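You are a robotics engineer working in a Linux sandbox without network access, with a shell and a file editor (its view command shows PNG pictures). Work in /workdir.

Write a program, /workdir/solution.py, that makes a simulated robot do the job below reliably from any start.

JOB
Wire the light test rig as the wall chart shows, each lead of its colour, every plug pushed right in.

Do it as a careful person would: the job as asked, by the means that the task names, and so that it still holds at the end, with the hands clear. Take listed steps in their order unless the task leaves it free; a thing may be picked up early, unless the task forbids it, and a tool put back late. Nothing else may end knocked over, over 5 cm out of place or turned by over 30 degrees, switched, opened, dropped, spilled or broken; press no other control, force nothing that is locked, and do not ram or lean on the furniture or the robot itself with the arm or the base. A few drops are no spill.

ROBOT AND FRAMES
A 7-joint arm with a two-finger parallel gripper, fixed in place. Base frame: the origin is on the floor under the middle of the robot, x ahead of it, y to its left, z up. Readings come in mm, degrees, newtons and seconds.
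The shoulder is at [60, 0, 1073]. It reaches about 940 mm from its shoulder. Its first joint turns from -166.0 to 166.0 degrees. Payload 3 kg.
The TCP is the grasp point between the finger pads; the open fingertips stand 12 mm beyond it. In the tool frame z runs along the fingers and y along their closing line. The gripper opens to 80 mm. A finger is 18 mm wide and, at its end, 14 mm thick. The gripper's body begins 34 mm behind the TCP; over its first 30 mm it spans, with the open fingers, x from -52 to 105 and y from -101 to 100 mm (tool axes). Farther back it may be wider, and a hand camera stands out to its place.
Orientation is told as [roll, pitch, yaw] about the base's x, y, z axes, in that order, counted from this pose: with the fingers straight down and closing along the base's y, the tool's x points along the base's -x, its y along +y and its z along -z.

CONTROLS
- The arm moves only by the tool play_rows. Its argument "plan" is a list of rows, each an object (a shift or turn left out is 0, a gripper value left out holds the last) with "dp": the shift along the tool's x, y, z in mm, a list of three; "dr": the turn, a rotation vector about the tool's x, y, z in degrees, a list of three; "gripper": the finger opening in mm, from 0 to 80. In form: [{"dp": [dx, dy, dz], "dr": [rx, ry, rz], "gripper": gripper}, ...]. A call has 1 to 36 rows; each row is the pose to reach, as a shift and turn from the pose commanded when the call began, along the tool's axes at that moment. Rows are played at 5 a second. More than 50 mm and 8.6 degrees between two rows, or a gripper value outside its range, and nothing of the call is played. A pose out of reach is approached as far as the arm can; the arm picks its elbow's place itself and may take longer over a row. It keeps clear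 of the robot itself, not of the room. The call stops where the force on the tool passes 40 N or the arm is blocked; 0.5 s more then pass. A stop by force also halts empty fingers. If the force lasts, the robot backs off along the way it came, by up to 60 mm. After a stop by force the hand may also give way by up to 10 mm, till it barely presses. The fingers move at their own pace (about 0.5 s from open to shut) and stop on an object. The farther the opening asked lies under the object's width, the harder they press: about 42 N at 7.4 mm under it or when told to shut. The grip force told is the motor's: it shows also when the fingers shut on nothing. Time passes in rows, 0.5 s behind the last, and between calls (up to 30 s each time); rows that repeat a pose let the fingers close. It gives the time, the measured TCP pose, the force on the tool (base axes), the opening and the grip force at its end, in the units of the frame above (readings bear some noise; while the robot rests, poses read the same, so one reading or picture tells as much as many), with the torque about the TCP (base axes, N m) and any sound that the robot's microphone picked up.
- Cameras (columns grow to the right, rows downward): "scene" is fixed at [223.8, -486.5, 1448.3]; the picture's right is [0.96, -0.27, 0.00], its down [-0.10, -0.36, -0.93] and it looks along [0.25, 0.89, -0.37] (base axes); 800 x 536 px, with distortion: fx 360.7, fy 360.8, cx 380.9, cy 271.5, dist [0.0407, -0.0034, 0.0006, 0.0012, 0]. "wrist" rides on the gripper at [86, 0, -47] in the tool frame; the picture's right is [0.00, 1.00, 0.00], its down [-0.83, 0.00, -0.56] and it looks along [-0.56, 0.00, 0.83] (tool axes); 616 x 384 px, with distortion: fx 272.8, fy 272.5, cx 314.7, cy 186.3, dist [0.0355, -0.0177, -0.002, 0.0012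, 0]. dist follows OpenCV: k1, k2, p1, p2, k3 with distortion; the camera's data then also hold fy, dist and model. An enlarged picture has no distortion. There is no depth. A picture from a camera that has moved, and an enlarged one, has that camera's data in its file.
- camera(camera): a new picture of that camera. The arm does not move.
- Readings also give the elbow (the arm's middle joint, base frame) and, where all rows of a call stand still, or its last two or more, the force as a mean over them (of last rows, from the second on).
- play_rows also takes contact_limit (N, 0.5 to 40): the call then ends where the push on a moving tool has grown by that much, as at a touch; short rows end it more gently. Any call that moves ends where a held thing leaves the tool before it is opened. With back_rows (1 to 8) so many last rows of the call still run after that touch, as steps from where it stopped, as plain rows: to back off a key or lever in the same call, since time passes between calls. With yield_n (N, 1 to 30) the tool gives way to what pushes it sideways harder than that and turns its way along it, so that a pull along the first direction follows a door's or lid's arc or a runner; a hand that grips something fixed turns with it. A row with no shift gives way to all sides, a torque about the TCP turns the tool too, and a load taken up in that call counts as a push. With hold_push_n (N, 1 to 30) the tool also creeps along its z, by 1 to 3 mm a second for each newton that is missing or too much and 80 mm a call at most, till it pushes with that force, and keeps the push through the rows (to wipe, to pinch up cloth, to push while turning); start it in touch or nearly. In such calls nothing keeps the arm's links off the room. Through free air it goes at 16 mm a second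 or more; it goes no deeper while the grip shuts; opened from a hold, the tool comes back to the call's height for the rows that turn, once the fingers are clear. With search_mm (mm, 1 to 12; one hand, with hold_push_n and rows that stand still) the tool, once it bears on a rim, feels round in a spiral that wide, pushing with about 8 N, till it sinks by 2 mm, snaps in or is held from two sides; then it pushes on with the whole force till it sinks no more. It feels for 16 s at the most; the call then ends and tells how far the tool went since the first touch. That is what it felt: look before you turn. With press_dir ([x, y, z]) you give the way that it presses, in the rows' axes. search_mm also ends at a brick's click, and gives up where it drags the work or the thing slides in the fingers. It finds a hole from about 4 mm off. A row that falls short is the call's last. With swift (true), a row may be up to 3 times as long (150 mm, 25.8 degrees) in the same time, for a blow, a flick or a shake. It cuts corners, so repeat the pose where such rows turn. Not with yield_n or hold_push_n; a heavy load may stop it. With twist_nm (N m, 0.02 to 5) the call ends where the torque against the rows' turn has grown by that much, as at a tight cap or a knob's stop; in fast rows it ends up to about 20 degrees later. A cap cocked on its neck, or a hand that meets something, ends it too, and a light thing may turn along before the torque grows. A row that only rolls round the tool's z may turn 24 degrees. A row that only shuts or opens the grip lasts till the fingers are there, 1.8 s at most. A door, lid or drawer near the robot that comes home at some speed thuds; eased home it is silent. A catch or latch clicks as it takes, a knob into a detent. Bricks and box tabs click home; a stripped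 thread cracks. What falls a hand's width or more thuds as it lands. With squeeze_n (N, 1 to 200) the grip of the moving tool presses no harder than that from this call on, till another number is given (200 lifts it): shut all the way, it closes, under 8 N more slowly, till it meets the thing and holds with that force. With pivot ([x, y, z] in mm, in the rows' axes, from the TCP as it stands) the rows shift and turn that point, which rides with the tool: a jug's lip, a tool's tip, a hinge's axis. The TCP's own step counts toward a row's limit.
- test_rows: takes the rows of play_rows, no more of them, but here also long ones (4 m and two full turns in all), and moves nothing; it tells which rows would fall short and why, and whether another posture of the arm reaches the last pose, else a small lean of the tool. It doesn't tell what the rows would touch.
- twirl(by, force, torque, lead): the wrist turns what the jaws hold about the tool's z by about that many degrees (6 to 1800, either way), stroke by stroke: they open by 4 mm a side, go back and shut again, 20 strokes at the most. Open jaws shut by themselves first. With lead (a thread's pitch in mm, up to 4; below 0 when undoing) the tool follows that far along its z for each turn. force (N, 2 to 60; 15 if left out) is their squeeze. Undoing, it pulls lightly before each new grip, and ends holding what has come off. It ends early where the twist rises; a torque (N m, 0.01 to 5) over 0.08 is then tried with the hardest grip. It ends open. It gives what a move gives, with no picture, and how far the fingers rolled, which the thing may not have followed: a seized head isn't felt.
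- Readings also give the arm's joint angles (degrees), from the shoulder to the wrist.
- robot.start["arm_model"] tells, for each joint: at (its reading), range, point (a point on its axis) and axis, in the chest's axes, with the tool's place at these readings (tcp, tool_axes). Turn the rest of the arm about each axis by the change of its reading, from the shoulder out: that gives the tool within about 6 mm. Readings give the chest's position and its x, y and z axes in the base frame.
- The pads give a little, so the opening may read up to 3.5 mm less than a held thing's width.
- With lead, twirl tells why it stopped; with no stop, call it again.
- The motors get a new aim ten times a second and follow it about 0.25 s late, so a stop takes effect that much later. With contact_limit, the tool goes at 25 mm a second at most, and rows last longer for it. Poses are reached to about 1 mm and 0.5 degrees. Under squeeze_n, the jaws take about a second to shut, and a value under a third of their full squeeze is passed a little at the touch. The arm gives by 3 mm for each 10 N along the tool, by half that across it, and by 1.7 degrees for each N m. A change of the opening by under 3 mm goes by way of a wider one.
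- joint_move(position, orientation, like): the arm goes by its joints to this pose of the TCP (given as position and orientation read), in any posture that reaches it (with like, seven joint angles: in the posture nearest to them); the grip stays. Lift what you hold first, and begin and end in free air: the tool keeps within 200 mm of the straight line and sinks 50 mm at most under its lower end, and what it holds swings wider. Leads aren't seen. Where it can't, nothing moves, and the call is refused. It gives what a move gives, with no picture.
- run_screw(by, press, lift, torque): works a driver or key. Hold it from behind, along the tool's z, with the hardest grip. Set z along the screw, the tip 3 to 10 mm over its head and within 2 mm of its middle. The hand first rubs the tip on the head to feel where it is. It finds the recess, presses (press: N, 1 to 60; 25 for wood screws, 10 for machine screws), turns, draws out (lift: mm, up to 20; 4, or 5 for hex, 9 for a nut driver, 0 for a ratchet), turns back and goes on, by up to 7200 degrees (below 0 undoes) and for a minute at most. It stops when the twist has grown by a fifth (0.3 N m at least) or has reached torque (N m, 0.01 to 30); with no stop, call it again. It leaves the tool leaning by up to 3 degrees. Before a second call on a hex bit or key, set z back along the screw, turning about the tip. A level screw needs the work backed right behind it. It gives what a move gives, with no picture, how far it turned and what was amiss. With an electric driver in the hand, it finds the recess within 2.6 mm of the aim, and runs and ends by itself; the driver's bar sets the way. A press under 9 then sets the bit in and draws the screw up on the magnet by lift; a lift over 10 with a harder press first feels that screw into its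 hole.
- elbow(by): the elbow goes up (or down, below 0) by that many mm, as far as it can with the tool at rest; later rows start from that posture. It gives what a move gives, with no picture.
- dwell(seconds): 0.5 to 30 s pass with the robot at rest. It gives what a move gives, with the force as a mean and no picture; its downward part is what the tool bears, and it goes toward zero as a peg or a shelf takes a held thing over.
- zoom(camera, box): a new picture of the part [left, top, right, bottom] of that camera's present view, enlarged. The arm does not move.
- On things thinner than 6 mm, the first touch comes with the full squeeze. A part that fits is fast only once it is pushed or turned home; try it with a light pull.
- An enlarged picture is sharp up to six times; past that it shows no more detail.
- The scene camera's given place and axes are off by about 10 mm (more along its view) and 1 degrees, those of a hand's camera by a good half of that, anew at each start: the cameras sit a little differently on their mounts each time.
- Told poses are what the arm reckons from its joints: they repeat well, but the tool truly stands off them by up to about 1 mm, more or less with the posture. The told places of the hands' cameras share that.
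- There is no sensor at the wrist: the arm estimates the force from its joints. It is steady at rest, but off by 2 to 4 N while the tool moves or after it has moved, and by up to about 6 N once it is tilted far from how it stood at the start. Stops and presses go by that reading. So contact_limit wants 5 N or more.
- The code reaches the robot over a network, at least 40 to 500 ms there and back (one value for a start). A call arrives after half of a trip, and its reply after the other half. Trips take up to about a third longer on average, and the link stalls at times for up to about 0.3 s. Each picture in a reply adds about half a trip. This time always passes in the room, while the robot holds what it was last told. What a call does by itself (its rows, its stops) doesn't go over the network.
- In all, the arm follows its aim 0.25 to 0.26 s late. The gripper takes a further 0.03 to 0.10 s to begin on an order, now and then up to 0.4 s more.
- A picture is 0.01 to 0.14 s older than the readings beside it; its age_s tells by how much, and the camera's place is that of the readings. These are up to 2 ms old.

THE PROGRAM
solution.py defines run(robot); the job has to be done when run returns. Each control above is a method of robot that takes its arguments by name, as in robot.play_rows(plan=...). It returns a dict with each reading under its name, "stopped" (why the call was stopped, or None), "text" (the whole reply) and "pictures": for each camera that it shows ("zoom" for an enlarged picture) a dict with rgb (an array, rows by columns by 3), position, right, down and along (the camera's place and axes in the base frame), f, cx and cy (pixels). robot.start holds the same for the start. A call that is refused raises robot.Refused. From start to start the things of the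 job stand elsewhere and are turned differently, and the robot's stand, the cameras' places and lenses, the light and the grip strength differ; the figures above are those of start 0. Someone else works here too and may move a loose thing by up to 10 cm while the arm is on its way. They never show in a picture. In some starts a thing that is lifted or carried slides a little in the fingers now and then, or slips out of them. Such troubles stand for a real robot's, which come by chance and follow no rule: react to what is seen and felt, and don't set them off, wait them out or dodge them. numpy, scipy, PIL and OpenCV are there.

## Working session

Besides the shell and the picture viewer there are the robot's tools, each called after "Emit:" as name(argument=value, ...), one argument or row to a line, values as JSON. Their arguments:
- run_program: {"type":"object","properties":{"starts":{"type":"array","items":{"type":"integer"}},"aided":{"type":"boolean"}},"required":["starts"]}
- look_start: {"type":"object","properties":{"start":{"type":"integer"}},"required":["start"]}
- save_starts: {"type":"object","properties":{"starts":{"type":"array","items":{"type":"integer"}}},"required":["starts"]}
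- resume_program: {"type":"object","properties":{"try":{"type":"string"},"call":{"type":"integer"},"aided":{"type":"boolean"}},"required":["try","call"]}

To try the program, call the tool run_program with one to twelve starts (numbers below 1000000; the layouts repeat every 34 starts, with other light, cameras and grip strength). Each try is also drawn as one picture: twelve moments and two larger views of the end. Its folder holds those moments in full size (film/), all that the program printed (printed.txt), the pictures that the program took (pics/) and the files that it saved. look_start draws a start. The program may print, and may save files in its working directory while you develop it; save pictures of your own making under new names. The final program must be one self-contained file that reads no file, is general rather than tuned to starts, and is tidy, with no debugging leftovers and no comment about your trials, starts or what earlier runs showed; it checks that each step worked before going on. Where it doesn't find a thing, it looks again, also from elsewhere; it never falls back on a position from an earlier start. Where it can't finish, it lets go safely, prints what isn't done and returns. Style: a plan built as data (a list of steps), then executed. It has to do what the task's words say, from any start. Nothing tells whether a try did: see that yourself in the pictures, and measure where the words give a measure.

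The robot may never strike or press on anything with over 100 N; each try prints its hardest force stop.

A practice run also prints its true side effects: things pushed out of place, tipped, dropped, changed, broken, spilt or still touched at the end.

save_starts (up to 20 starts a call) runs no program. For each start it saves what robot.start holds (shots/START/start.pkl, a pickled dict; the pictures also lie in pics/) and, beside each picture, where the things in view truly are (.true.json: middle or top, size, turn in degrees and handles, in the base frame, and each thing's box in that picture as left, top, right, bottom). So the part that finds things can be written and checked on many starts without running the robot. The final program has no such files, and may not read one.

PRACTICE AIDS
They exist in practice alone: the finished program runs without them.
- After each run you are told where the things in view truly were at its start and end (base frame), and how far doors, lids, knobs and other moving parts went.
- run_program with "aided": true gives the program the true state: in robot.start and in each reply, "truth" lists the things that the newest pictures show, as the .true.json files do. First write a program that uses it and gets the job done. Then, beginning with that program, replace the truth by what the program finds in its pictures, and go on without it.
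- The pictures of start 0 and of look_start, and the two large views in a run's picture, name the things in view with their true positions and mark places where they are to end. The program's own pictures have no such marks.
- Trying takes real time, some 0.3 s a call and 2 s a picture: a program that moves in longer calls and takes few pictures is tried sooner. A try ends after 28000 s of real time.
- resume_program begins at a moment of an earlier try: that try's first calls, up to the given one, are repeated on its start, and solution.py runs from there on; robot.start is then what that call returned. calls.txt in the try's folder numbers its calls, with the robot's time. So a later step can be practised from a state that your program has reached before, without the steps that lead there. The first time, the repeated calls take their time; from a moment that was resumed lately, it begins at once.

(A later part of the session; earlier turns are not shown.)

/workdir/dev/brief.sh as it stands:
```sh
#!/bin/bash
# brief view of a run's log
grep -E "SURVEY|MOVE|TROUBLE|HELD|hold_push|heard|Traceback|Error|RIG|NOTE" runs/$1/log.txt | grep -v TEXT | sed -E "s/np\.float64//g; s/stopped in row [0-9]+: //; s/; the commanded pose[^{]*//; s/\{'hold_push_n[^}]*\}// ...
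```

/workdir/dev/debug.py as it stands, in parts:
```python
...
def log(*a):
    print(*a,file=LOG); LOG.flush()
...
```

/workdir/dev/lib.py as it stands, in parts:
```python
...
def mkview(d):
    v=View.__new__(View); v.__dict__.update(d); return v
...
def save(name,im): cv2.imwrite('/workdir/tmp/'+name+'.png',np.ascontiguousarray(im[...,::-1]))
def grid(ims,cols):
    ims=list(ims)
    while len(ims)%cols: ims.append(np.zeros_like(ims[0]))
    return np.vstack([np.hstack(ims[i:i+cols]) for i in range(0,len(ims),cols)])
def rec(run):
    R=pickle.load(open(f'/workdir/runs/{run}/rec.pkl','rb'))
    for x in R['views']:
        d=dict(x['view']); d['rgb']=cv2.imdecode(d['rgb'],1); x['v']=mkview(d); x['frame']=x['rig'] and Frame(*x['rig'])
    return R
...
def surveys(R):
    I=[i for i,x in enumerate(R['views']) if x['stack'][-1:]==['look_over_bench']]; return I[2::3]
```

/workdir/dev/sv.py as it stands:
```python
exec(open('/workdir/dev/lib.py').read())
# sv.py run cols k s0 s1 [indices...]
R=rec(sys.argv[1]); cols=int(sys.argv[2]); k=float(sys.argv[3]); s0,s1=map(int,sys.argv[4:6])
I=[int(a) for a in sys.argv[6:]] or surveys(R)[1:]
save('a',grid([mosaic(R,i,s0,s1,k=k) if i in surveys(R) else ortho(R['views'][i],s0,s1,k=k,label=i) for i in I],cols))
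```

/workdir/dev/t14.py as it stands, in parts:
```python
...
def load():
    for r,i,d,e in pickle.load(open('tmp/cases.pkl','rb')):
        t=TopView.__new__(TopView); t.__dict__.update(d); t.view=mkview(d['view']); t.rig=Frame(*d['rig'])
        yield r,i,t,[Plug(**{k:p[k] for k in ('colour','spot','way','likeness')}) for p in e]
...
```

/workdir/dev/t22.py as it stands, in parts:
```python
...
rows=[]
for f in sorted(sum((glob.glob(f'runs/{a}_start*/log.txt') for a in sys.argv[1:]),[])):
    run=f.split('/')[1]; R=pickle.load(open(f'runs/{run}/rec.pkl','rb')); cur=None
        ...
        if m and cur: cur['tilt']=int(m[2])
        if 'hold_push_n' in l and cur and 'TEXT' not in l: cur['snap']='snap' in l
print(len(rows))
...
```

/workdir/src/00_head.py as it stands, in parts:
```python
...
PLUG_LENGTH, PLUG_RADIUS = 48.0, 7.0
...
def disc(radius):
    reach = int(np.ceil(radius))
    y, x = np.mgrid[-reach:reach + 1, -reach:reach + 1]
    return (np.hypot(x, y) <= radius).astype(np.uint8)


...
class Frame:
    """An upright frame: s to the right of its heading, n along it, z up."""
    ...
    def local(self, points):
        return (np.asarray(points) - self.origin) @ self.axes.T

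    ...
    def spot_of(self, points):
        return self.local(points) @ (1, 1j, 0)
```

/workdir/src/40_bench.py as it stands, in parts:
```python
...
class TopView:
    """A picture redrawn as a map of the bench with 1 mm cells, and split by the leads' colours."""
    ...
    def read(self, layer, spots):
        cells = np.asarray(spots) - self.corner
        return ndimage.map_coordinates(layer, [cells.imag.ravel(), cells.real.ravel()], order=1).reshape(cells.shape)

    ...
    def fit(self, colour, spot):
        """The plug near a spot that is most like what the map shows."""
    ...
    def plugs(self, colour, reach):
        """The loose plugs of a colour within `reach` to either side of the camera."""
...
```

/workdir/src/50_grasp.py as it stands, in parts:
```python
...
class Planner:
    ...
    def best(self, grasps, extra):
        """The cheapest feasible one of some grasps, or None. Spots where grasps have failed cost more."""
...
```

View /workdir/start0/pics/000_scene.png

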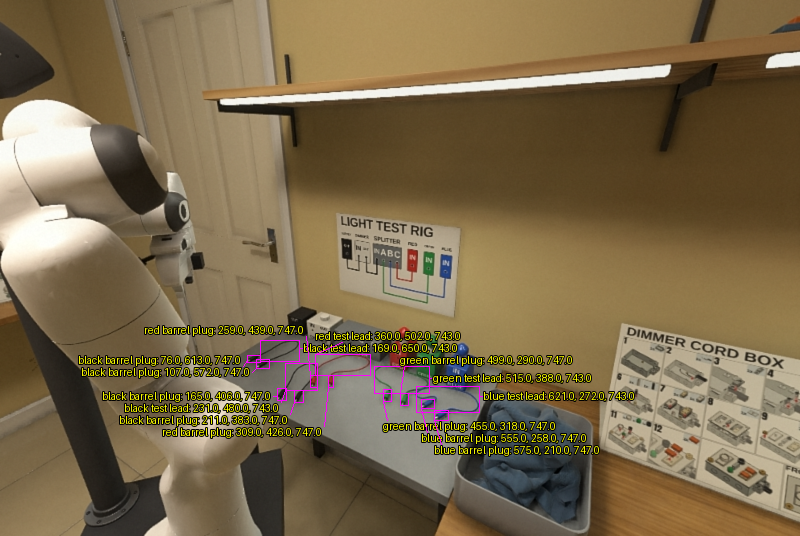

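```bash
cd /workdir && python - <<'P'
exec(open('/workdir/dev/lib.py').read())
for r in ('012_start5','012_start11'):
    R=rec(r); print(r,surveys(R))
P
dev/brief.sh 012_start11 230 | head -70
```

```text
012_start5 [10, 13, 18, 23, 28, 32, 37, 42, 46, 50, 54, 58, 62, 66, 70, 75, 79, 84, 88, 93, 98, 103, 107, 111, 114, 117, 120, 123, 126, 129, 132, 135, 138, 141, 144, 147, 150, 153]
012_start11 [10, 13, 18, 22, 27, 30, 34, 38, 43, 48, 53, 57, 61, 66, 71, 76, 81, 85, 90, 94, 99, 104, 109, 114, 118, 123, 127, 131, 135, 139, 143, 147, 151, 155, 159, 163, 167, 171, 175, 179, 183, 188]
SURVEY v10 k(-270,-177)@178:1.51 k(-218,-178)@180:1.25 k(-207,-269)@-170:1.43 k(-156,-260)@-168:1.44 r(-43,-225)@155:1.43 r(3,-253)@151:1.45 g(77,-202)@-149:1.48 g(115,-182)@-140:1.49 b(266,-217)@-149:1.47 b(309,-188)@-145:1.46 | 
SURVEY v13 k(-270,-176)@178:1.50 k(-207,-268)@-169:1.45 k(-156,-258)@-169:1.42 r(-43,-225)@155:1.44 r(3,-252)@152:1.42 g(77,-202)@-149:1.49 g(115,-182)@-141:1.51 b(266,-216)@-148:1.48 b(309,-188)@-145:1.46 | IN | TW 8 9 
RIG Frame(origin=array([495.96050901, 536.0867384 , 740.49144423]), heading=(44.94184817988074)) [-0.9   1.71  1.67 -0.34  0.55 -0.13]
NOTE order ['dimmer IN', 'splitter IN', 'green IN', 'red IN', 'blue IN']
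MOVE supply OUT PLUG cost 0.00 swing -178 k(-270,-176)@178 f1 (-6,0) a0 k0 g6
  v14 MOVE supply OUT PLUG cost 0.00 swing -180 k(-270,-177)@180 f1 (-6,0) a0 k0 g6
   HELD v15 [((0, 90), [-0.8, 4.9, -7.8])]
   #45 t99 insert play10  at -340.4,-19.1,49.8 w13.0 f[ 1. -9.  2.]  sank{'went': [3.5, 3.5, 0.3], 'heard': 'snap'}
SURVEY v18 k(-208,-269)@-171:1.33 k(-208,-232)@-150:0.98 k(-156,-259)@-169:1.44 r(-43,-225)@155:1.43 r(3,-252)@152:1.45 g(77,-201)@-148:1.48 g(115,-182)@-140:1.49 b(266,-216)@-148:1.48 b(309,-188)@-145:1.45 | IN supUT:1.1,0 | TW 5
MOVE dimmer IN SHIFT cost 3.95 swing 150 k(-208,-232)@-150 f-1 (-101,30) a0 k0 g4.0
  v19 MOVE dimmer IN SHIFT cost 3.81 swing 146 k(-207,-233)@-146 f-1 (-93,27) a0 k0 g4.0
SURVEY v22 k(-272,-235)@-19:0.85 k(-244,-274)@-110:1.39 k(-243,-205)@-87:1.36 r(-43,-225)@155:1.42 r(3,-252)@152:1.45 g(77,-201)@-148:1.49 g(115,-182)@-140:1.48 b(266,-216)@-148:1.47 b(309,-188)@-145:1.49 | IN supUT:1.1,0 | TW 2 6
MOVE dimmer IN PLUG cost 2.51 swing 110 k(-244,-274)@-110 f1 (-6,0) a0 k-20 g6
  v23 MOVE dimmer IN PLUG cost 2.51 swing 109 k(-244,-276)@-109 f1 (-6,0) a0 k-20 g6
   HELD v24 [((0, 91), [-0.8, 5.2, -9.1])]
   #84 t199 insert play10  at -256.5,-19.3,50.7 w12.8 f[-0. -7.  1.]  sank{'went': [3.8, 4.0, 0.4], 'heard': 'snap'}
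SURVEY v27 k(-264,-219)@141:1.11 k(-245,-224)@166:1.19 r(-44,-225)@155:1.41 r(3,-252)@152:1.45 g(77,-202)@-148:1.49 g(115,-182)@-141:1.53 b(266,-216)@-148:1.48 b(309,-188)@-145:1.46 | IN supUT:1.1,0 dimIN:1.2,0 | TW 2 30 
MOVE dimmer IN SHIFT cost 0.00 swing 0 k(-256,-12)@0 f1 (-6,0) a0.0 k0.0 g4.0
   #97 t230 pick play18  at -255.3,-58.4,79.9 w13.0 f[-1.  1. -1.]   {'heard': 'pop'}
SURVEY v30 k(-304,-103)@20:1.50 k(-272,-234)@154:1.05 k(-257,-240)@165:1.17 r(-43,-225)@155:1.44 r(3,-252)@152:1.44 g(77,-202)@-149:1.47 g(115,-182)@-141:1.50 b(266,-216)@-148:1.47 b(309,-188)@-145:1.47 | IN supUT:1.1,0 | TW 1 25 
MOVE dimmer IN SHIFT cost 4.84 swing 206 k(-272,-234)@154 f-1 (-59,1) a0 k0 g4.0
  v31 MOVE dimmer IN SHIFT cost 4.82 swing 206 k(-272,-233)@154 f-1 (-49,0) a0 k0 g4.0
TROUBLE in pick a finger came down on something
SURVEY v34 k(-304,-103)@19:1.49 k(-273,-234)@153:1.00 k(-258,-241)@165:1.16 r(-43,-225)@156:1.44 r(3,-253)@152:1.44 g(77,-202)@-148:1.50 g(115,-182)@-140:1.51 b(266,-216)@-148:1.48 b(309,-188)@-145:1.46 | IN supUT:1.1,0 | TW 1 25 
MOVE dimmer IN SHIFT cost 4.96 swing 207 k(-273,-234)@153 f-1 (-69,3) a0 k0 g4.0
  v35 MOVE dimmer IN SHIFT cost 5.79 swing 206 k(-273,-234)@154 f-1 (-68,5) a0 k25 g4.0
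SURVEY v38 k(-361,-148)@-16:1.48 k(-323,-235)@-109:1.35 k(-322,-179)@-45:1.14 r(-43,-225)@155:1.45 r(3,-252)@152:1.45 g(77,-202)@-149:1.49 g(115,-182)@-141:1.50 b(266,-216)@-149:1.47 b(309,-188)@-145:1.47 | IN supUT:1.1,0 | TW 4 5
MOVE dimmer IN PLUG cost 2.51 swing 109 k(-323,-235)@-109 f1 (-6,0) a0 k-20 g6
  v39 MOVE dimmer IN PLUG cost 2.44 swing 110 k(-322,-236)@-110 f1 (-6,0) a-8 k-10 g6
   HELD v40 [((-12, 84), [-1.0, 4.2, -7.0])]
   #149 t356 insert play10  at -256.6,-18.4,51.3 w13.0 f[ 2. -9.  2.]  sank{'went': [4.2, 4.8, 0.3], 'heard': 'snap'}
SURVEY v43 k(-364,-146)@-24:1.47 k(-325,-177)@-49:1.35 r(-44,-225)@155:1.43 r(3,-252)@152:1.44 g(77,-202)@-148:1.50 g(115,-182)@-141:1.50 b(265,-216)@-149:1.47 b(309,-188)@-145:1.46 | IN supUT:1.1,1 dimIN:1.2,1 | TW 25 26 
MOVE dimmer OUT PLUG cost 0.00 swing 24 k(-364,-146)@-24 f1 (-6,0) a0 k0 g6
  v44 MOVE dimmer OUT PLUG cost 0.00 swing 22 k(-364,-146)@-22 f1 (-6,0) a0 k0 g6
   HELD v45 [((-3, 80), [-1.0, 3.0, -5.1])]
   #169 t414 insert play10  at -204.7,-20.9,49.9 w12.8 f[-1. -8.  1.]   {'went': [1.2, 1.8, -0.3]}
TROUBLE in insert the plug did not snap in
SURVEY v48 k(-290,-154)@23:1.29 k(-257,-152)@-32:1.37 r(-43,-225)@155:1.43 r(3,-252)@151:1.46 g(77,-202)@-148:1.51 g(115,-182)@-141:1.51 b(266,-216)@-149:1.47 b(309,-188)@-145:1.46 | IN supUT:1.1,0 dimIN:1.1,0 | TW 78 78 
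MOVE dimmer OUT PLUG cost 0.78 swing 32 k(-257,-152)@-32 f1 (-6,0) a0 k-20 g6
  v49 MOVE dimmer OUT PLUG cost 0.79 swing 33 k(-257,-152)@-33 f1 (-6,0) a0 k-20 g6
   HELD v50 [((2, 84), [-0.3, 5.0, -6.3])]
   #192 t475 insert play10  at -204.0,-19.0,49.3 w12.8 f[-0. -7.  0.]  sank{'went': [4.6, 4.2, -1.0], 'heard': 'snap'}
SURVEY v53 k(-226,-42)@82:1.50 r(-43,-225)@155:1.42 r(3,-252)@152:1.44 g(77,-202)@-149:1.50 g(115,-182)@-141:1.50 b(266,-216)@-149:1.46 b(309,-187)@-145:1.47 | IN supUT:1.2,0 dimIN:1.1,1 dimUT:1.1,1 | TW 82 95 
MOVE splitter IN SHIFT cost 3.95 swing -82 k(-226,-42)@82 f1 (-88,62) a0 k0 g4.0
  v54 MOVE splitter IN SHIFT cost 3.88 swing -76 k(-228,-42)@76 f1 (-88,51) a0 k0 g4.0
TROUBLE in pick the hand did not get where it was sent
SURVEY v57 k(-211,-20)@43:1.28 r(-44,-225)@154:1.45 r(3,-252)@152:1.45 g(76,-201)@-149:1.50 g(115,-182)@-140:1.52 b(266,-216)@-149:1.46 b(309,-188)@-146:1.44 | IN supUT:1.1,0 dimIN:1.1,2 dimUT:1.0,0 | TW 39 45 
MOVE splitter IN SHIFT cost 3.95 swing -43 k(-211,-20)@43 f1 (-108,0) a0 k0 g4.0
  v58 MOVE splitter IN SHIFT cost 3.96 swing -30 k(-215,-16)@30 f1 (-108,15) a0 k0 g4.0
   #226 t546 look_over_bench play7  at -260.3,-116.8,289.7 w79.8 f[ 2. -0.  1.]   {'heard': 'pop, thud'}
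SURVEY v61 k(-246,-32)@-145:0.91 k(-139,-108)@-54:1.41 r(-43,-225)@155:1.43 r(3,-252)@152:1.45 g(77,-202)@-148:1.50 g(115,-182)@-141:1.51 b(266,-216)@-149:1.47 b(309,-188)@-145:1.47 | IN supUT:1.2,0 dimIN:1.0,-1 | TW 48 66 
MOVE dimmer OUT PLUG cost 0.00 swing 54 k(-139,-108)@-54 f1 (-6,0) a0 k0 g6
  v62 MOVE dimmer OUT PLUG cost 0.00 swing 53 k(-138,-106)@-53 f1 (-6,0) a0 k0 g6
   HELD v63 [((0, 85), [-1.0, 2.3, -6.6])]
   #242 t586 insert play10  at -204.4,-18.9,52.0 w13.0 f[-1. -9. -0.]  sank{'went': [2.0, 1.9, 1.8]}
TROUBLE in insert the plug did not snap in
SURVEY v66 k(-208,-119)@45:1.40 k(-89,-117)@14:1.48 r(-38,-230)@153:1.40 r(3,-253)@153:1.44 g(76,-201)@-151:1.49 g(115,-182)@-141:1.49 b(266,-216)@-148:1.48 b(310,-188)@-145:1.48 | IN supUT:1.1,1 dimIN:1.2,0 | TW 88 93 
MOVE dimmer OUT PLUG cost 0.00 swing -14 k(-89,-117)@14 f1 (-6,0) a0 k0 g6
  v67 MOVE dimmer OUT PLUG cost 0.00 swing -13 k(-89,-117)@13 f1 (-6,0) a0 k0 g6
   HELD v68 [((2, 77), [-0.6, 2.2, -4.5])]
   #265 t652 insert play10  at -204.7,-20.5,51.9 w13.3 f[ 1. -8.  1.]   {'went': [1.0, 1.8, 0.7]}
TROUBLE in insert the hand did not get where it was sent
SURVEY v71 k(-218,-127)@2:1.37 k(-131,-104)@26:1.43 r(-38,-230)@152:1.43 r(3,-252)@151:1.45 g(77,-201)@-149:1.49 g(115,-182)@-141:1.52 b(266,-216)@-149:1.46 b(309,-188)@-146:1.43 | IN supUT:1.2,0 dimIN:1.1,0 | TW 91 110 
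MOVE splitter IN PLUG cost 0.00 swing -2 k(-218,-127)@2 f1 (-6,0) a0 k0 g6
  v72 MOVE splitter IN PLUG cost 0.00 swing -1 k(-218,-126)@1 f1 (-6,0) a0 k0 g6
   HELD v73 [((-5, 91), [-1.3, 3.2, -7.8])]
   #288 t704 insert play10  at -132.4,-16.9,50.2 w12.8 f[ 2. -9.  0.]  sank{'went': [4.8, 4.9, 0.3], 'heard': 'snap'}
SURVEY v76 k(-96,-94)@29:1.44 r(-38,-231)@152:1.43 r(3,-253)@151:1.44 g(77,-202)@-149:1.47 g(114,-182)@-141:1.52 b(266,-216)@-149:1.46 b(309,-188)@-145:1.47 | IN supUT:1.2,0 dimIN:1.1,-0 splIN:1.2,0 | TW 86 86 
MOVE dimmer OUT PLUG cost 0.00 swing -29 k(-96,-94)@29 f1 (-6,0) a0 k0 g6
  v77 MOVE dimmer OUT PLUG cost 0.00 swing -30 k(-97,-94)@30 f1 (-6,0) a0 k0 g6
```

```bash
cd /workdir && python dev/sv.py 012_start11 4 1.0 -430 20 13 18 22 27 30 38 43 48 53 57 61 66 71 76 81 85
```

```text
(no output)
```

View /workdir/tmp/a.png

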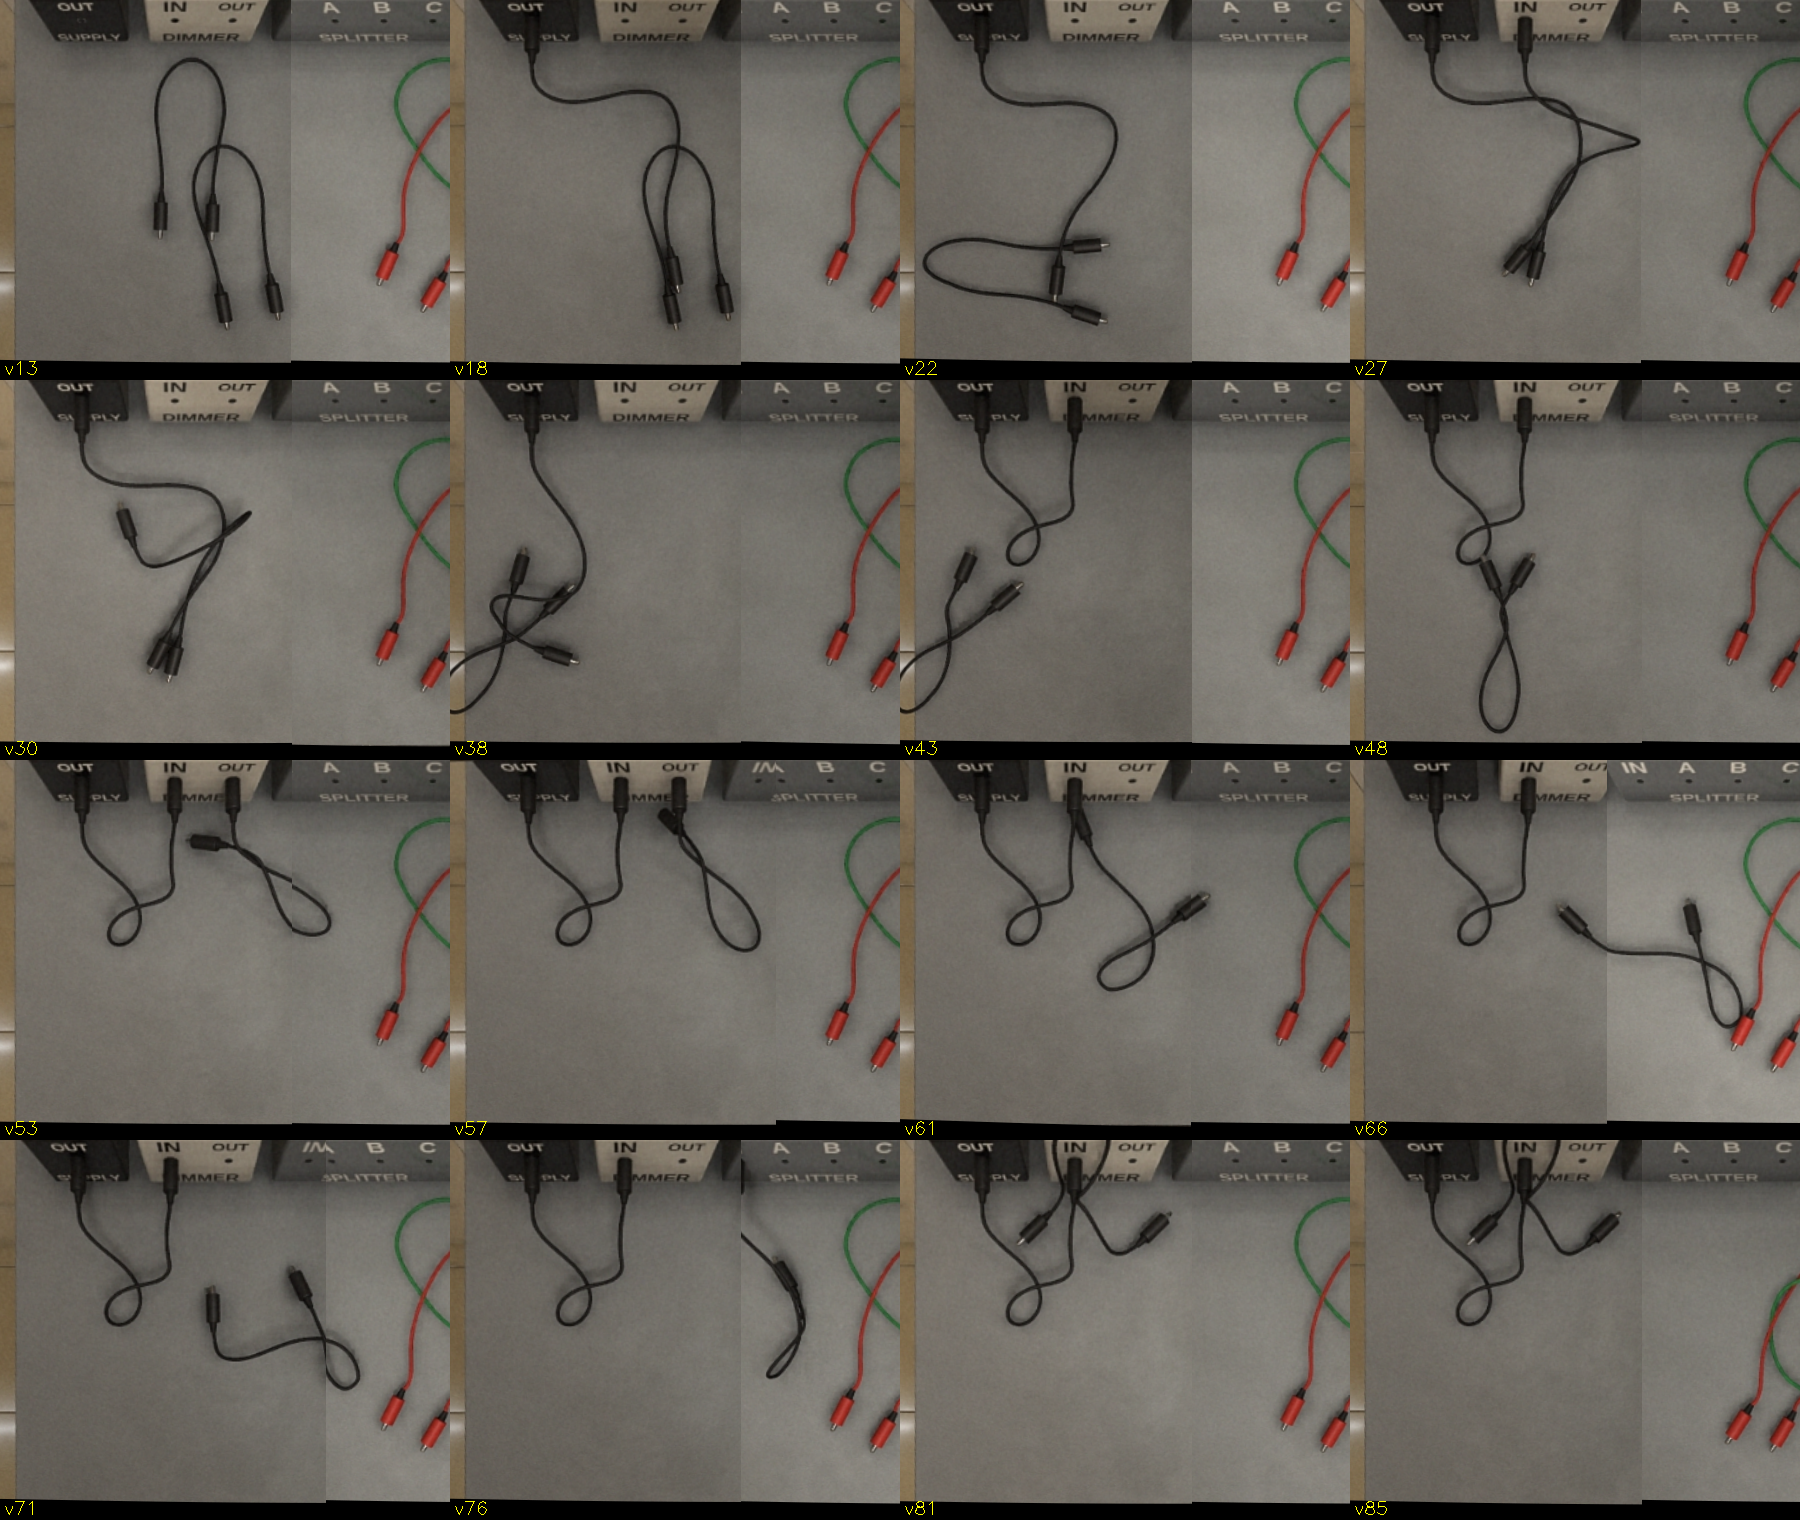

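```bash
cd /workdir && cat > dev/t24.py <<'P'
exec(open('/workdir/dev/lib.py').read())
import re
rows=[]
for f in sorted(sum((glob.glob(f'runs/{a}_start*/log.txt') for a in sys.argv[1:]),[])):
    run=f.split('/')[1]; R=None; cur=None
    for l in open(f):
        m=re.search(r'HELD v(\d+) \[\(\((-?\d+), (\d+)\), \[(.*?)\]',l)
        if m:
            R=R or rec(run); x=R['views'][int(m[1])]
            cur=dict(run=run,i=int(m[1]),yaw=int(m[2]),tilt=int(m[3]),off=eval(m[4]),x=x); rows.append(cur)
        if 'hold_push_n' in l and cur and 'TEXT' not in l: cur['snap']='snap' in l
pickle.dump([{**r,'x':dict(v=r['x']['v'].__dict__,rig=r['x']['rig'],held=r['x']['held'])} for r in rows],open('tmp/held.pkl','wb'))
sel=[r for r in rows if not r['snap'] or abs(r['tilt']-90)>4]+rows[::22]
ims=[]
for r in sel[:30]:
    im=cv2.resize(r['x']['v'].rgb,None,fx=.5,fy=.5,interpolation=cv2.INTER_AREA); im=(255*(im/255.)**.6).astype(np.uint8)
    cv2.putText(im,f"{r['run'][1:].replace('_start',':')} t{r['tilt']} y{r['yaw']} {r['off'][1]},{r['off'][2]} {'S' if r['snap'] else 'NO'}",(2,14),0,.45,(255,255,0),1); ims.append(im)
save('a',grid(ims,6)); print(len(rows),len(sel),ims[0].shape)
P
python dev/t24.py 010 012
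```

```text
226 25 (192, 308, 3)
```

View /workdir/tmp/a.png

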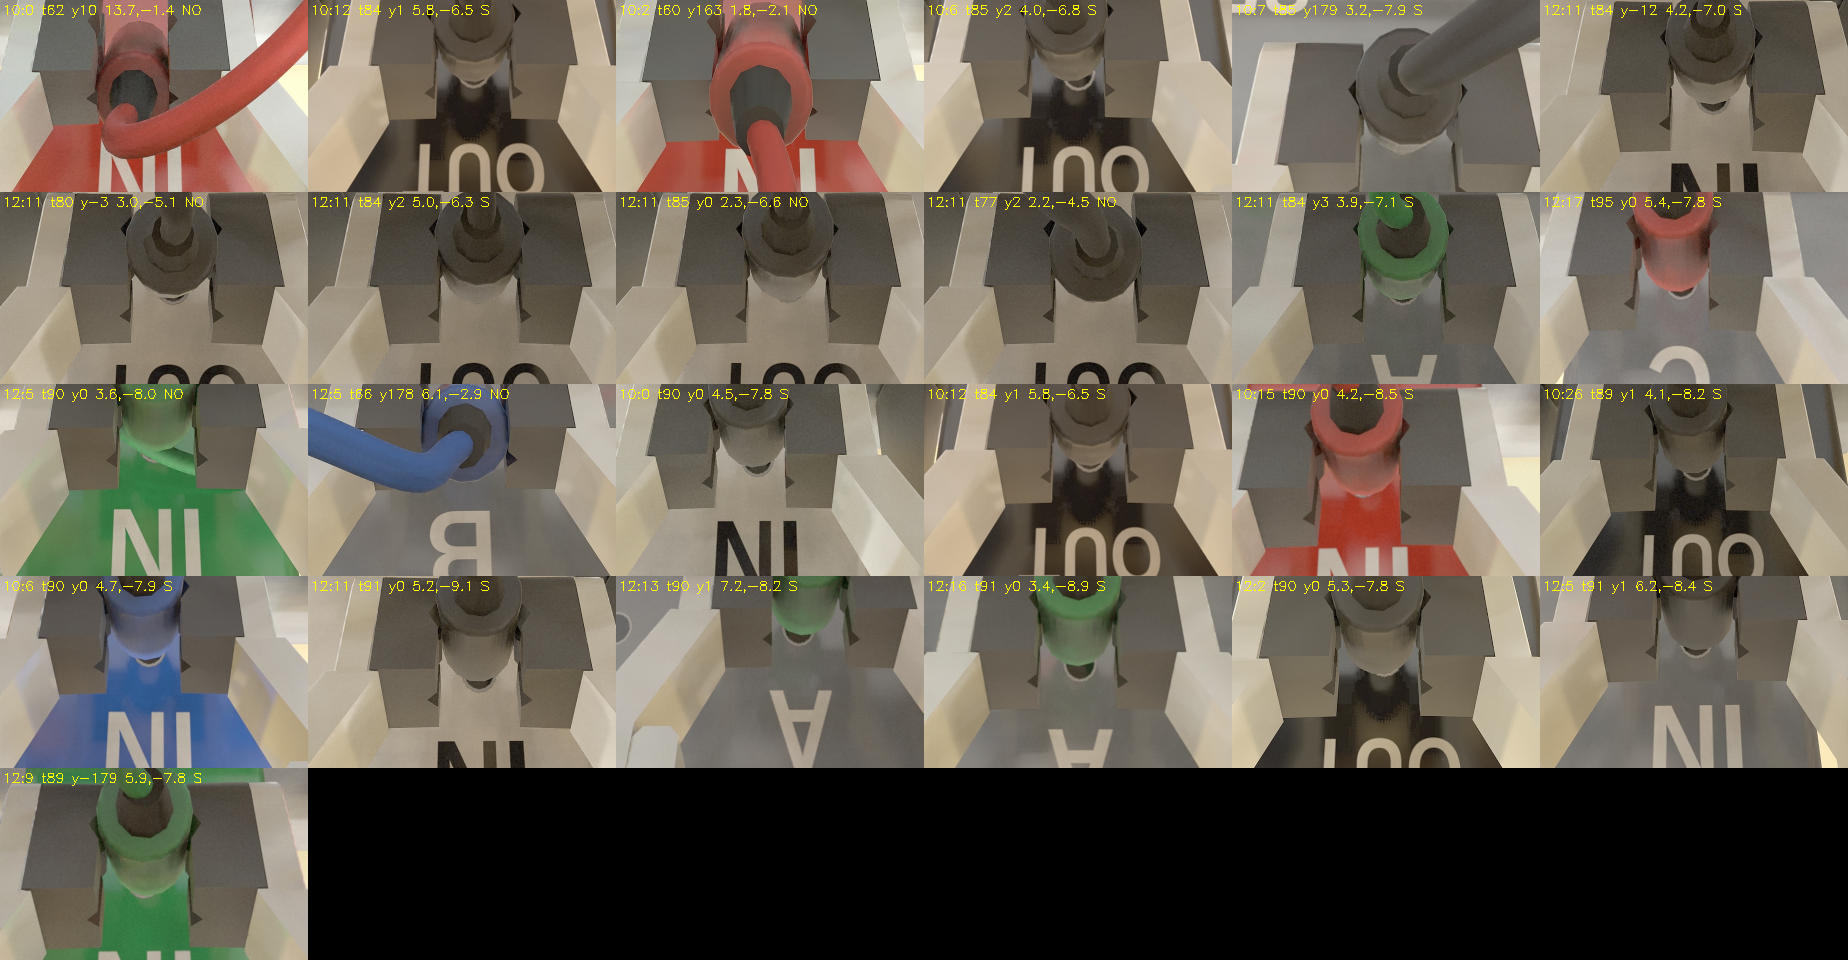

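```bash
cd /workdir && cat > dev/t25.py <<'P'
exec(open('/workdir/dev/lib.py').read())
import re
# pairs (close view, survey views) -> cached crops for the dip test
out=[]
for f in sorted(sum((glob.glob(f'runs/{a}_start*/log.txt') for a in sys.argv[1:]),[])):
    run=f.split('/')[1]; R=rec(run); S=surveys(R); k=0
    for l in open(f):
        m=re.match(r'  v(\d+) MOVE .* (\w)\((-?\d+),(-?\d+)\)@(-?\d+) f',l)
        if not m: continue
        i=int(m[1]); x=R['views'][i]; rig=x['frame']; spot=complex(int(m[3]),int(m[4]))
        t=min([t for t in x['truth'] if 'plug' in t['name']],key=lambda t:abs(rig.spot_of(t['centre'])-spot))
        colour=t['name'].split()[0]; k+=1
        if abs(t['tilt']-90)<3 and k%(3 if colour=='black' else 6): continue
        way=1j*np.exp(1j*np.radians(int(m[5]))); j=max(s for s in S if s<i)
        sides=[R['views'][q] for q in range(j-2,j+1)]
        base=[abs(((rig.spot_of(s['v'].place)-spot)/way).imag) for s in sides]
        ok=[(abs(rig.spot_of(s['v'].place)-spot),b,s) for s,b in zip(sides,base) if b>110 and abs(rig.spot_of(s['v'].place)-spot)<300]
        if not ok: continue
        _,b,s=min(ok,key=lambda o:o[0])
        out.append(dict(run=run,i=i,colour=colour,spot=spot,tilt=t['tilt'],z=rig.local(t['centre'])[2],rig=x['rig'],a=x['v'].__dict__,b=s['v'].__dict__,base=b))
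pickle.dump(out,open('tmp/dip.pkl','wb')); print(len(out))
P
python dev/t25.py 010 012
cat > dev/t26.py <<'P'
exec(open('/workdir/dev/lib.py').read())
def shown(self,spots,z):
    height=self.rig.local(self.view.place)[2]
    return self.nadir+(spots-self.nadir)*(height-PLUG_RADIUS)/(height-z)
def dip(a,b,plug,rear=-40):
    shape=np.add.outer(np.arange(rear,14,1.5),1j*np.arange(-11,11.1,.5)).ravel()
    spots=plug.spot+plug.way*shape; best=[]
    L=[np.maximum(t.paint[plug.colour],t.paint['black']*(plug.colour=='black')) for t in (a,b)]
    for d in range(-10,40,2):
        z=7+(14-shape.real)*np.tan(np.radians(d))
        A=a.read(L[0],shown(a,spots,z))
        for off in np.arange(-2.5,2.6,.5):
            B=b.read(L[1],shown(b,spots+1j*plug.way*off,z))
            best.append((((A-B)**2).mean()+1e-3*off**2,d,off))
    return min(best)
D=pickle.load(open('tmp/dip.pkl','rb')); E=[]
for r in D:
    rig=Frame(*r['rig']); a,b=(TopView(mkview(r[k]),rig) for k in 'ab'); p=a.fit(r['colour'],r['spot'])
    if b.read(cv2.erode(b.seen,disc(15)),np.array([p.spot,p.tail])).min()<1: continue
    res=[dip(a,b,p,rear) for rear in (-16,-30,-44)]; true=abs(90-r['tilt'])
    E.append((r['colour']=='black',true,*[x[1] for x in res],res[2][2]))
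    if true>3 or abs(res[2][1]-true)>4 or abs(res[1][1]-true)>4: print(r['run'],r['i'],r['colour'],'true',r['tilt'],round(r['z'],1),'base',round(r['base']),[(round(float(c),3),d,float(o)) for c,d,o in res])
E=np.array(E,float)
for k in (0,1):
    m=(E[:,0]==k)&(E[:,1]<3); print(k,m.sum(),E[m,2:].mean(0),E[m,2:].std(0))
P
python dev/t26.py
```

```text
54
010_start0 92 blue true 90 6.8 base 111 [(0.026, 10, -0.5), (0.035, 6, -0.5), (0.034, 2, -1.0)]
010_start12 19 black true 84 7.6 base 193 [(0.051, 0, -0.5), (0.047, 2, -0.5), (0.04, 4, 0.0)]
010_start2 47 red true 60 12.7 base 182 [(0.041, 26, 0.5), (0.04, 28, 0.5), (0.064, 30, 1.0)]
010_start33 23 black true 87 6.9 base 134 [(0.084, -10, -1.0), (0.08, -6, -0.5), (0.067, 0, -1.0)]
010_start6 19 black true 85 7.7 base 144 [(0.021, 2, 0.0), (0.022, 2, 0.0), (0.023, 4, 0.0)]
012_start10 19 black true 87 7.3 base 167 [(0.066, 0, -1.0), (0.071, -2, -0.5), (0.079, 4, -1.0)]
012_start10 39 green true 90 6.3 base 170 [(0.031, -2, 0.5), (0.033, -2, 0.5), (0.036, -6, 1.0)]
012_start11 31 black true 85 7.5 base 203 [(0.028, 2, 0.5), (0.034, 0, 0.0), (0.044, -2, -0.5)]
012_start11 35 black true 86 7.5 base 171 [(0.026, -6, 0.5), (0.051, 2, 1.5), (0.064, 0, 1.0)]
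012_start11 49 black true 84 7.5 base 213 [(0.118, 6, -1.5), (0.133, 8, -2.0), (0.128, 2, -1.0)]
012_start11 54 black true 61 12.5 base 137 [(0.024, 38, 0.0), (0.098, 18, -0.5), (0.103, 24, -0.5)]
012_start11 62 black true 85 7.5 base 127 [(0.093, 4, -0.5), (0.084, 4, -0.5), (0.089, 4, -0.5)]
012_start11 67 black true 77 9.5 base 212 [(0.101, 12, 0.0), (0.074, 12, 0.0), (0.088, 10, -0.5)]
012_start11 124 black true 90 6.5 base 117 [(0.012, 2, 0.0), (0.016, 0, 0.0), (0.078, 38, 0.0)]
012_start11 148 black true 90 6.5 base 147 [(0.012, -6, 0.0), (0.015, -6, 0.0), (0.024, 6, 0.5)]
012_start11 160 black true 90 6.5 base 127 [(0.016, -4, 0.0), (0.017, -6, 0.0), (0.015, 0, 0.0)]
012_start11 172 black true 90 6.5 base 127 [(0.018, 6, 0.5), (0.025, -10, 0.0), (0.02, 2, 0.5)]
012_start17 29 black true 86 7.9 base 112 [(0.065, 10, -2.0), (0.054, 6, -1.5), (0.058, 2, -1.0)]
012_start17 39 green true 90 6.9 base 167 [(0.045, 8, -1.0), (0.047, 6, -1.0), (0.037, 2, -0.5)]
012_start2 38 red true 90 6.8 base 130 [(0.035, 14, -1.5), (0.053, 6, -1.0), (0.067, 4, -1.0)]
012_start5 94 blue true 67 11.5 base 155 [(0.014, 18, -1.0), (0.012, 20, -1.0), (0.034, 22, -0.5)]
012_start9 38 green true 90 6.7 base 162 [(0.042, 12, 0.0), (0.057, 8, 0.0), (0.067, 4, -0.5)]
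0 19 [ 5.26  2.   -0.63 -0.11] [4.95 3.24 2.68 0.79]
1 21 [-1.14 -2.19  0.95  0.07] [2.8  2.68 8.61 0.95]
```

```bash
cd /workdir && python dev/sv.py 012_start5 3 1.0 -260 340 32 37 42 46 50 54 62 66 70; dev/brief.sh 012_start5 130 | grep -A32 "v37" | grep -v "^MOVE" | grep -v SURVEY | head -24
```

```text
  v38 MOVE green IN PLUG cost 0.00 swing -162 g(38,-159)@162 f1 (-6,0) a0 k0 g6
   HELD v39 [((0, 90), [-0.8, 3.6, -8.0])]
   #142 t320 insert play10  at 187.0,-20.4,50.5 w12.9 f[ 0. -9.  1.]  sank{'went': [2.5, 3.3, 0.9]}
TROUBLE in insert the plug did not snap in
  v43 MOVE green IN SHIFT cost 1.81 swing -71 g(18,-217)@71 f1 (7,0) a0 k0 g4.5
  v47 MOVE green IN SHIFT cost 3.08 swing 235 g(142,-208)@125 f-1 (0,0) a0 k0 g4.5
  v51 MOVE splitter A SHIFT cost 5.31 swing 192 g(88,-181)@168 f-1 (0,0) a-14 k0 g4.5
  v55 MOVE splitter A SHIFT cost 7.88 swing -258 g(57,-147)@-102 f-1 (-38,-49) a0 k0 g4.0
TROUBLE in pick the fingers closed on nothing
  v59 MOVE splitter A SHIFT cost 8.03 swing -259 g(58,-146)@-101 f1 (-6,-74) a0 k0 g4.0
TROUBLE in look_closer the plug no longer lies where it was seen
  v67 MOVE splitter A SHIFT cost 7.58 swing 166 g(142,-85)@-166 f-1 (0,0) a0 k0 g4.5
TROUBLE in wire its plugs are not both in their sockets
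  v71 MOVE splitter C PLUG cost 0.67 swing -210 r(-83,-178)@-150 f1 (-6,0) a0 k-20 g6
   HELD v72 [((1, 90), [-0.8, 6.0, -8.7])]
```

View /workdir/tmp/a.png

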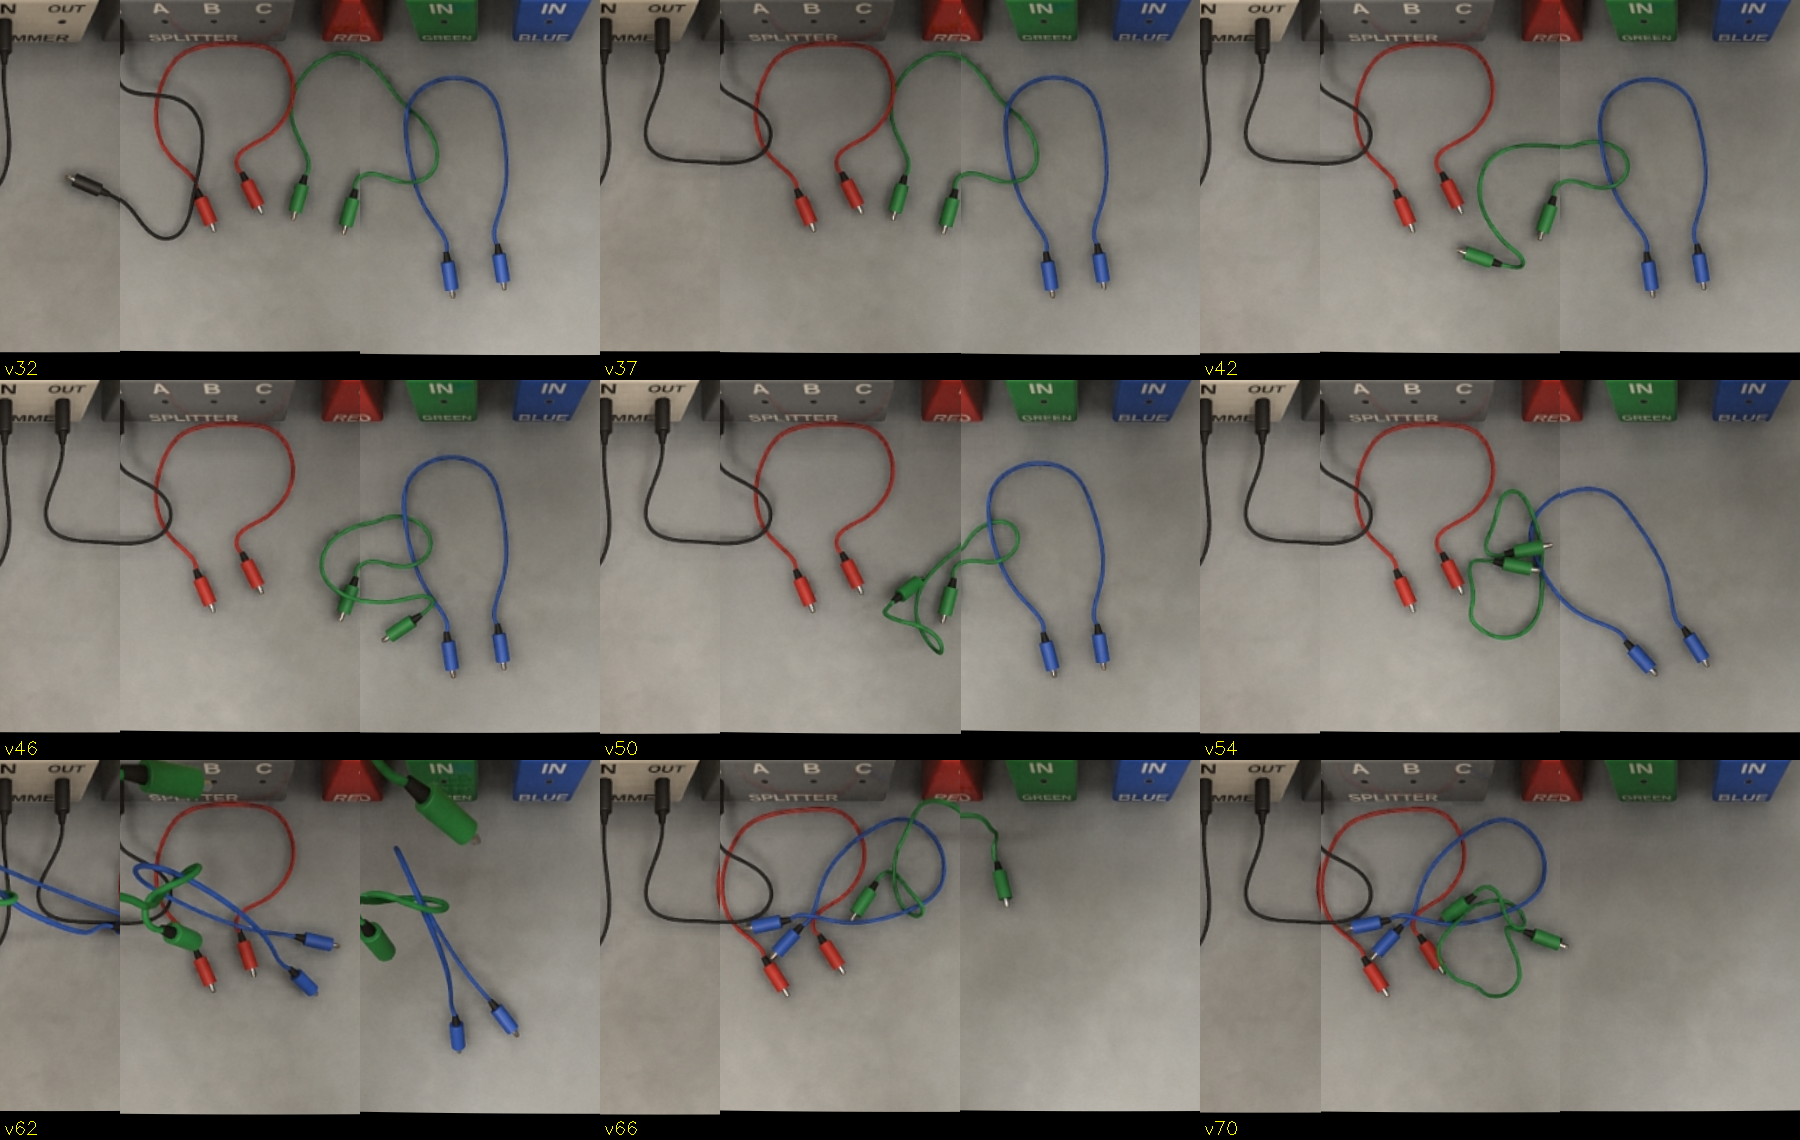

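```bash
cd /workdir && grep -B4 -A2 "did not get where" runs/012_start18/log.txt | cut -c1-220 | head -12; grep -B2 "did not get where" runs/012_start11/log.txt | cut -c1-260 | head -12; python - <<'P'
exec(open('/workdir/dev/lib.py').read())
R=rec('012_start11')
for i in (8,9,10,11,12,13):
    x=R['views'][i]; top=TopView(x['v'],x['frame'])
    if top.nadir.real<-200:
        print(i,[(np.round(p.spot),round(np.angle(p.way/1j,deg=True)),round(p.likeness,2)) for p in top.plugs('black',175)], top.fit('black',-218-178j).likeness)
P
```

```text
   #232 t452 look_over_bench play9  at -259.9,-115.7,289.7 w80.1 f[ 1. -0. -0.] q[63 19  4 97  7 85 20]  
SURVEY v62 b(240,-275)@-110:1.42 | IN supUT:1.1,0 dimIN:1.1,0 dimUT:1.1,1 splIN:1.2,0 spl C:1.1,2 redIN:1.1,2 spl A:1.1,2 greIN:1.1,2 spl B:1.1,2 | TW 100 100 
MOVE blue IN PLUG cost 0.00 swing 110 b(240,-275)@-110 f1 (-6,0) a0 k0 g6
   #234 t456 look_closer play18  at 298.2,-292.7,169.4 w80.1 f[ 1. -1.  0.] q[ 25   5 -24 139  14  41  54]  
TROUBLE in look_closer the hand did not get where it was sent
   #235 t461 look_over_bench play18  at 254.2,-115.8,290.1 w80.1 f[1. 1. 1.] q[ 31  22 -13  92  -5  86 -26]  
   #237 t463 look_over_bench play8  at 14.8,-116.3,288.3 w80.1 f[-0. -1. -0.] q[ 44  11  -3 108  -1  83  -4]  
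   #205 t502 pick play4  at -155.4,-113.0,12.2 w1.4 f[ 0.  1. -0.] q[ 54  42  12 109 -16  30   4]  
   #206 t503 pick play7  at -155.0,-113.0,15.3 w0.0 f[ 1.  0. -0.] q[ 54  42  12 110 -16  30   4] stopped in row 3: the held thing left the tool; the commanded pose is now the measured one 
TROUBLE in pick the hand did not get where it was sent
--
      TEXT clock: 651.5 | position: [336.9, 666.5, 792.4] | orientation: [0.0, -14.0, 44.6] | ft_force: [0.6, -9.4, -4.0] | mean force: [-4.84, -5.98, 0.61] | wrist_torque: [-0.18, 0.36, 0.06] | gripper_width: 13.3 | grip_force: 26.6 | joint angles: [57.3, 48.
   #266 t654 insert play7  at -207.7,-60.6,55.0 w13.3 f[ 1.  1. -1.] q[ 60  42   8 104 -33  20  50]  
TROUBLE in insert the hand did not get where it was sent
8 [(np.complex128(-218-178j), 180, np.float64(1.25)), (np.complex128(-156-260j), -168, np.float64(1.44)), (np.complex128(-207-269j), -170, np.float64(1.43)), (np.complex128(-156-260j), -169, np.float64(1.43)), (np.complex128(-270-177j), 178, np.float64(1.51)), (np.complex128(-270-177j), 178, np.float64(1.51)), (np.complex128(-218-178j), 180, np.float64(1.25)), (np.complex128(-207-269j), -170, np.float64(1.42)), (np.complex128(-208-253j), -4, np.float64(0.53)), (np.complex128(-156-260j), -168, np.float64(1.44)), (np.complex128(-161-245j), 26, np.float64(0.61)), (np.complex128(-226-190j), 168, np.float64(0.43)), (np.complex128(-214-99j), -1, np.float64(-0.39))] 1.2546448707580566
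11 [(np.complex128(-217-169j), -16, np.float64(0.78)), (np.complex128(-156-258j), -168, np.float64(1.42)), (np.complex128(-156-258j), -169, np.float64(1.42)), (np.complex128(-207-268j), -169, np.float64(1.45)), (np.complex128(-207-268j), -169, np.float64(1.45)), (np.complex128(-270-176j), 178, np.float64(1.5)), (np.complex128(-270-175j), 178, np.float64(1.5)), (np.complex128(-158-243j), -2, np.float64(0.66)), (np.complex128(-156-260j), -169, np.float64(1.34)), (np.complex128(-226-187j), 167, np.float64(0.36)), (np.complex128(-215-98j), -1, np.float64(-0.42))] 1.2632783651351929
```

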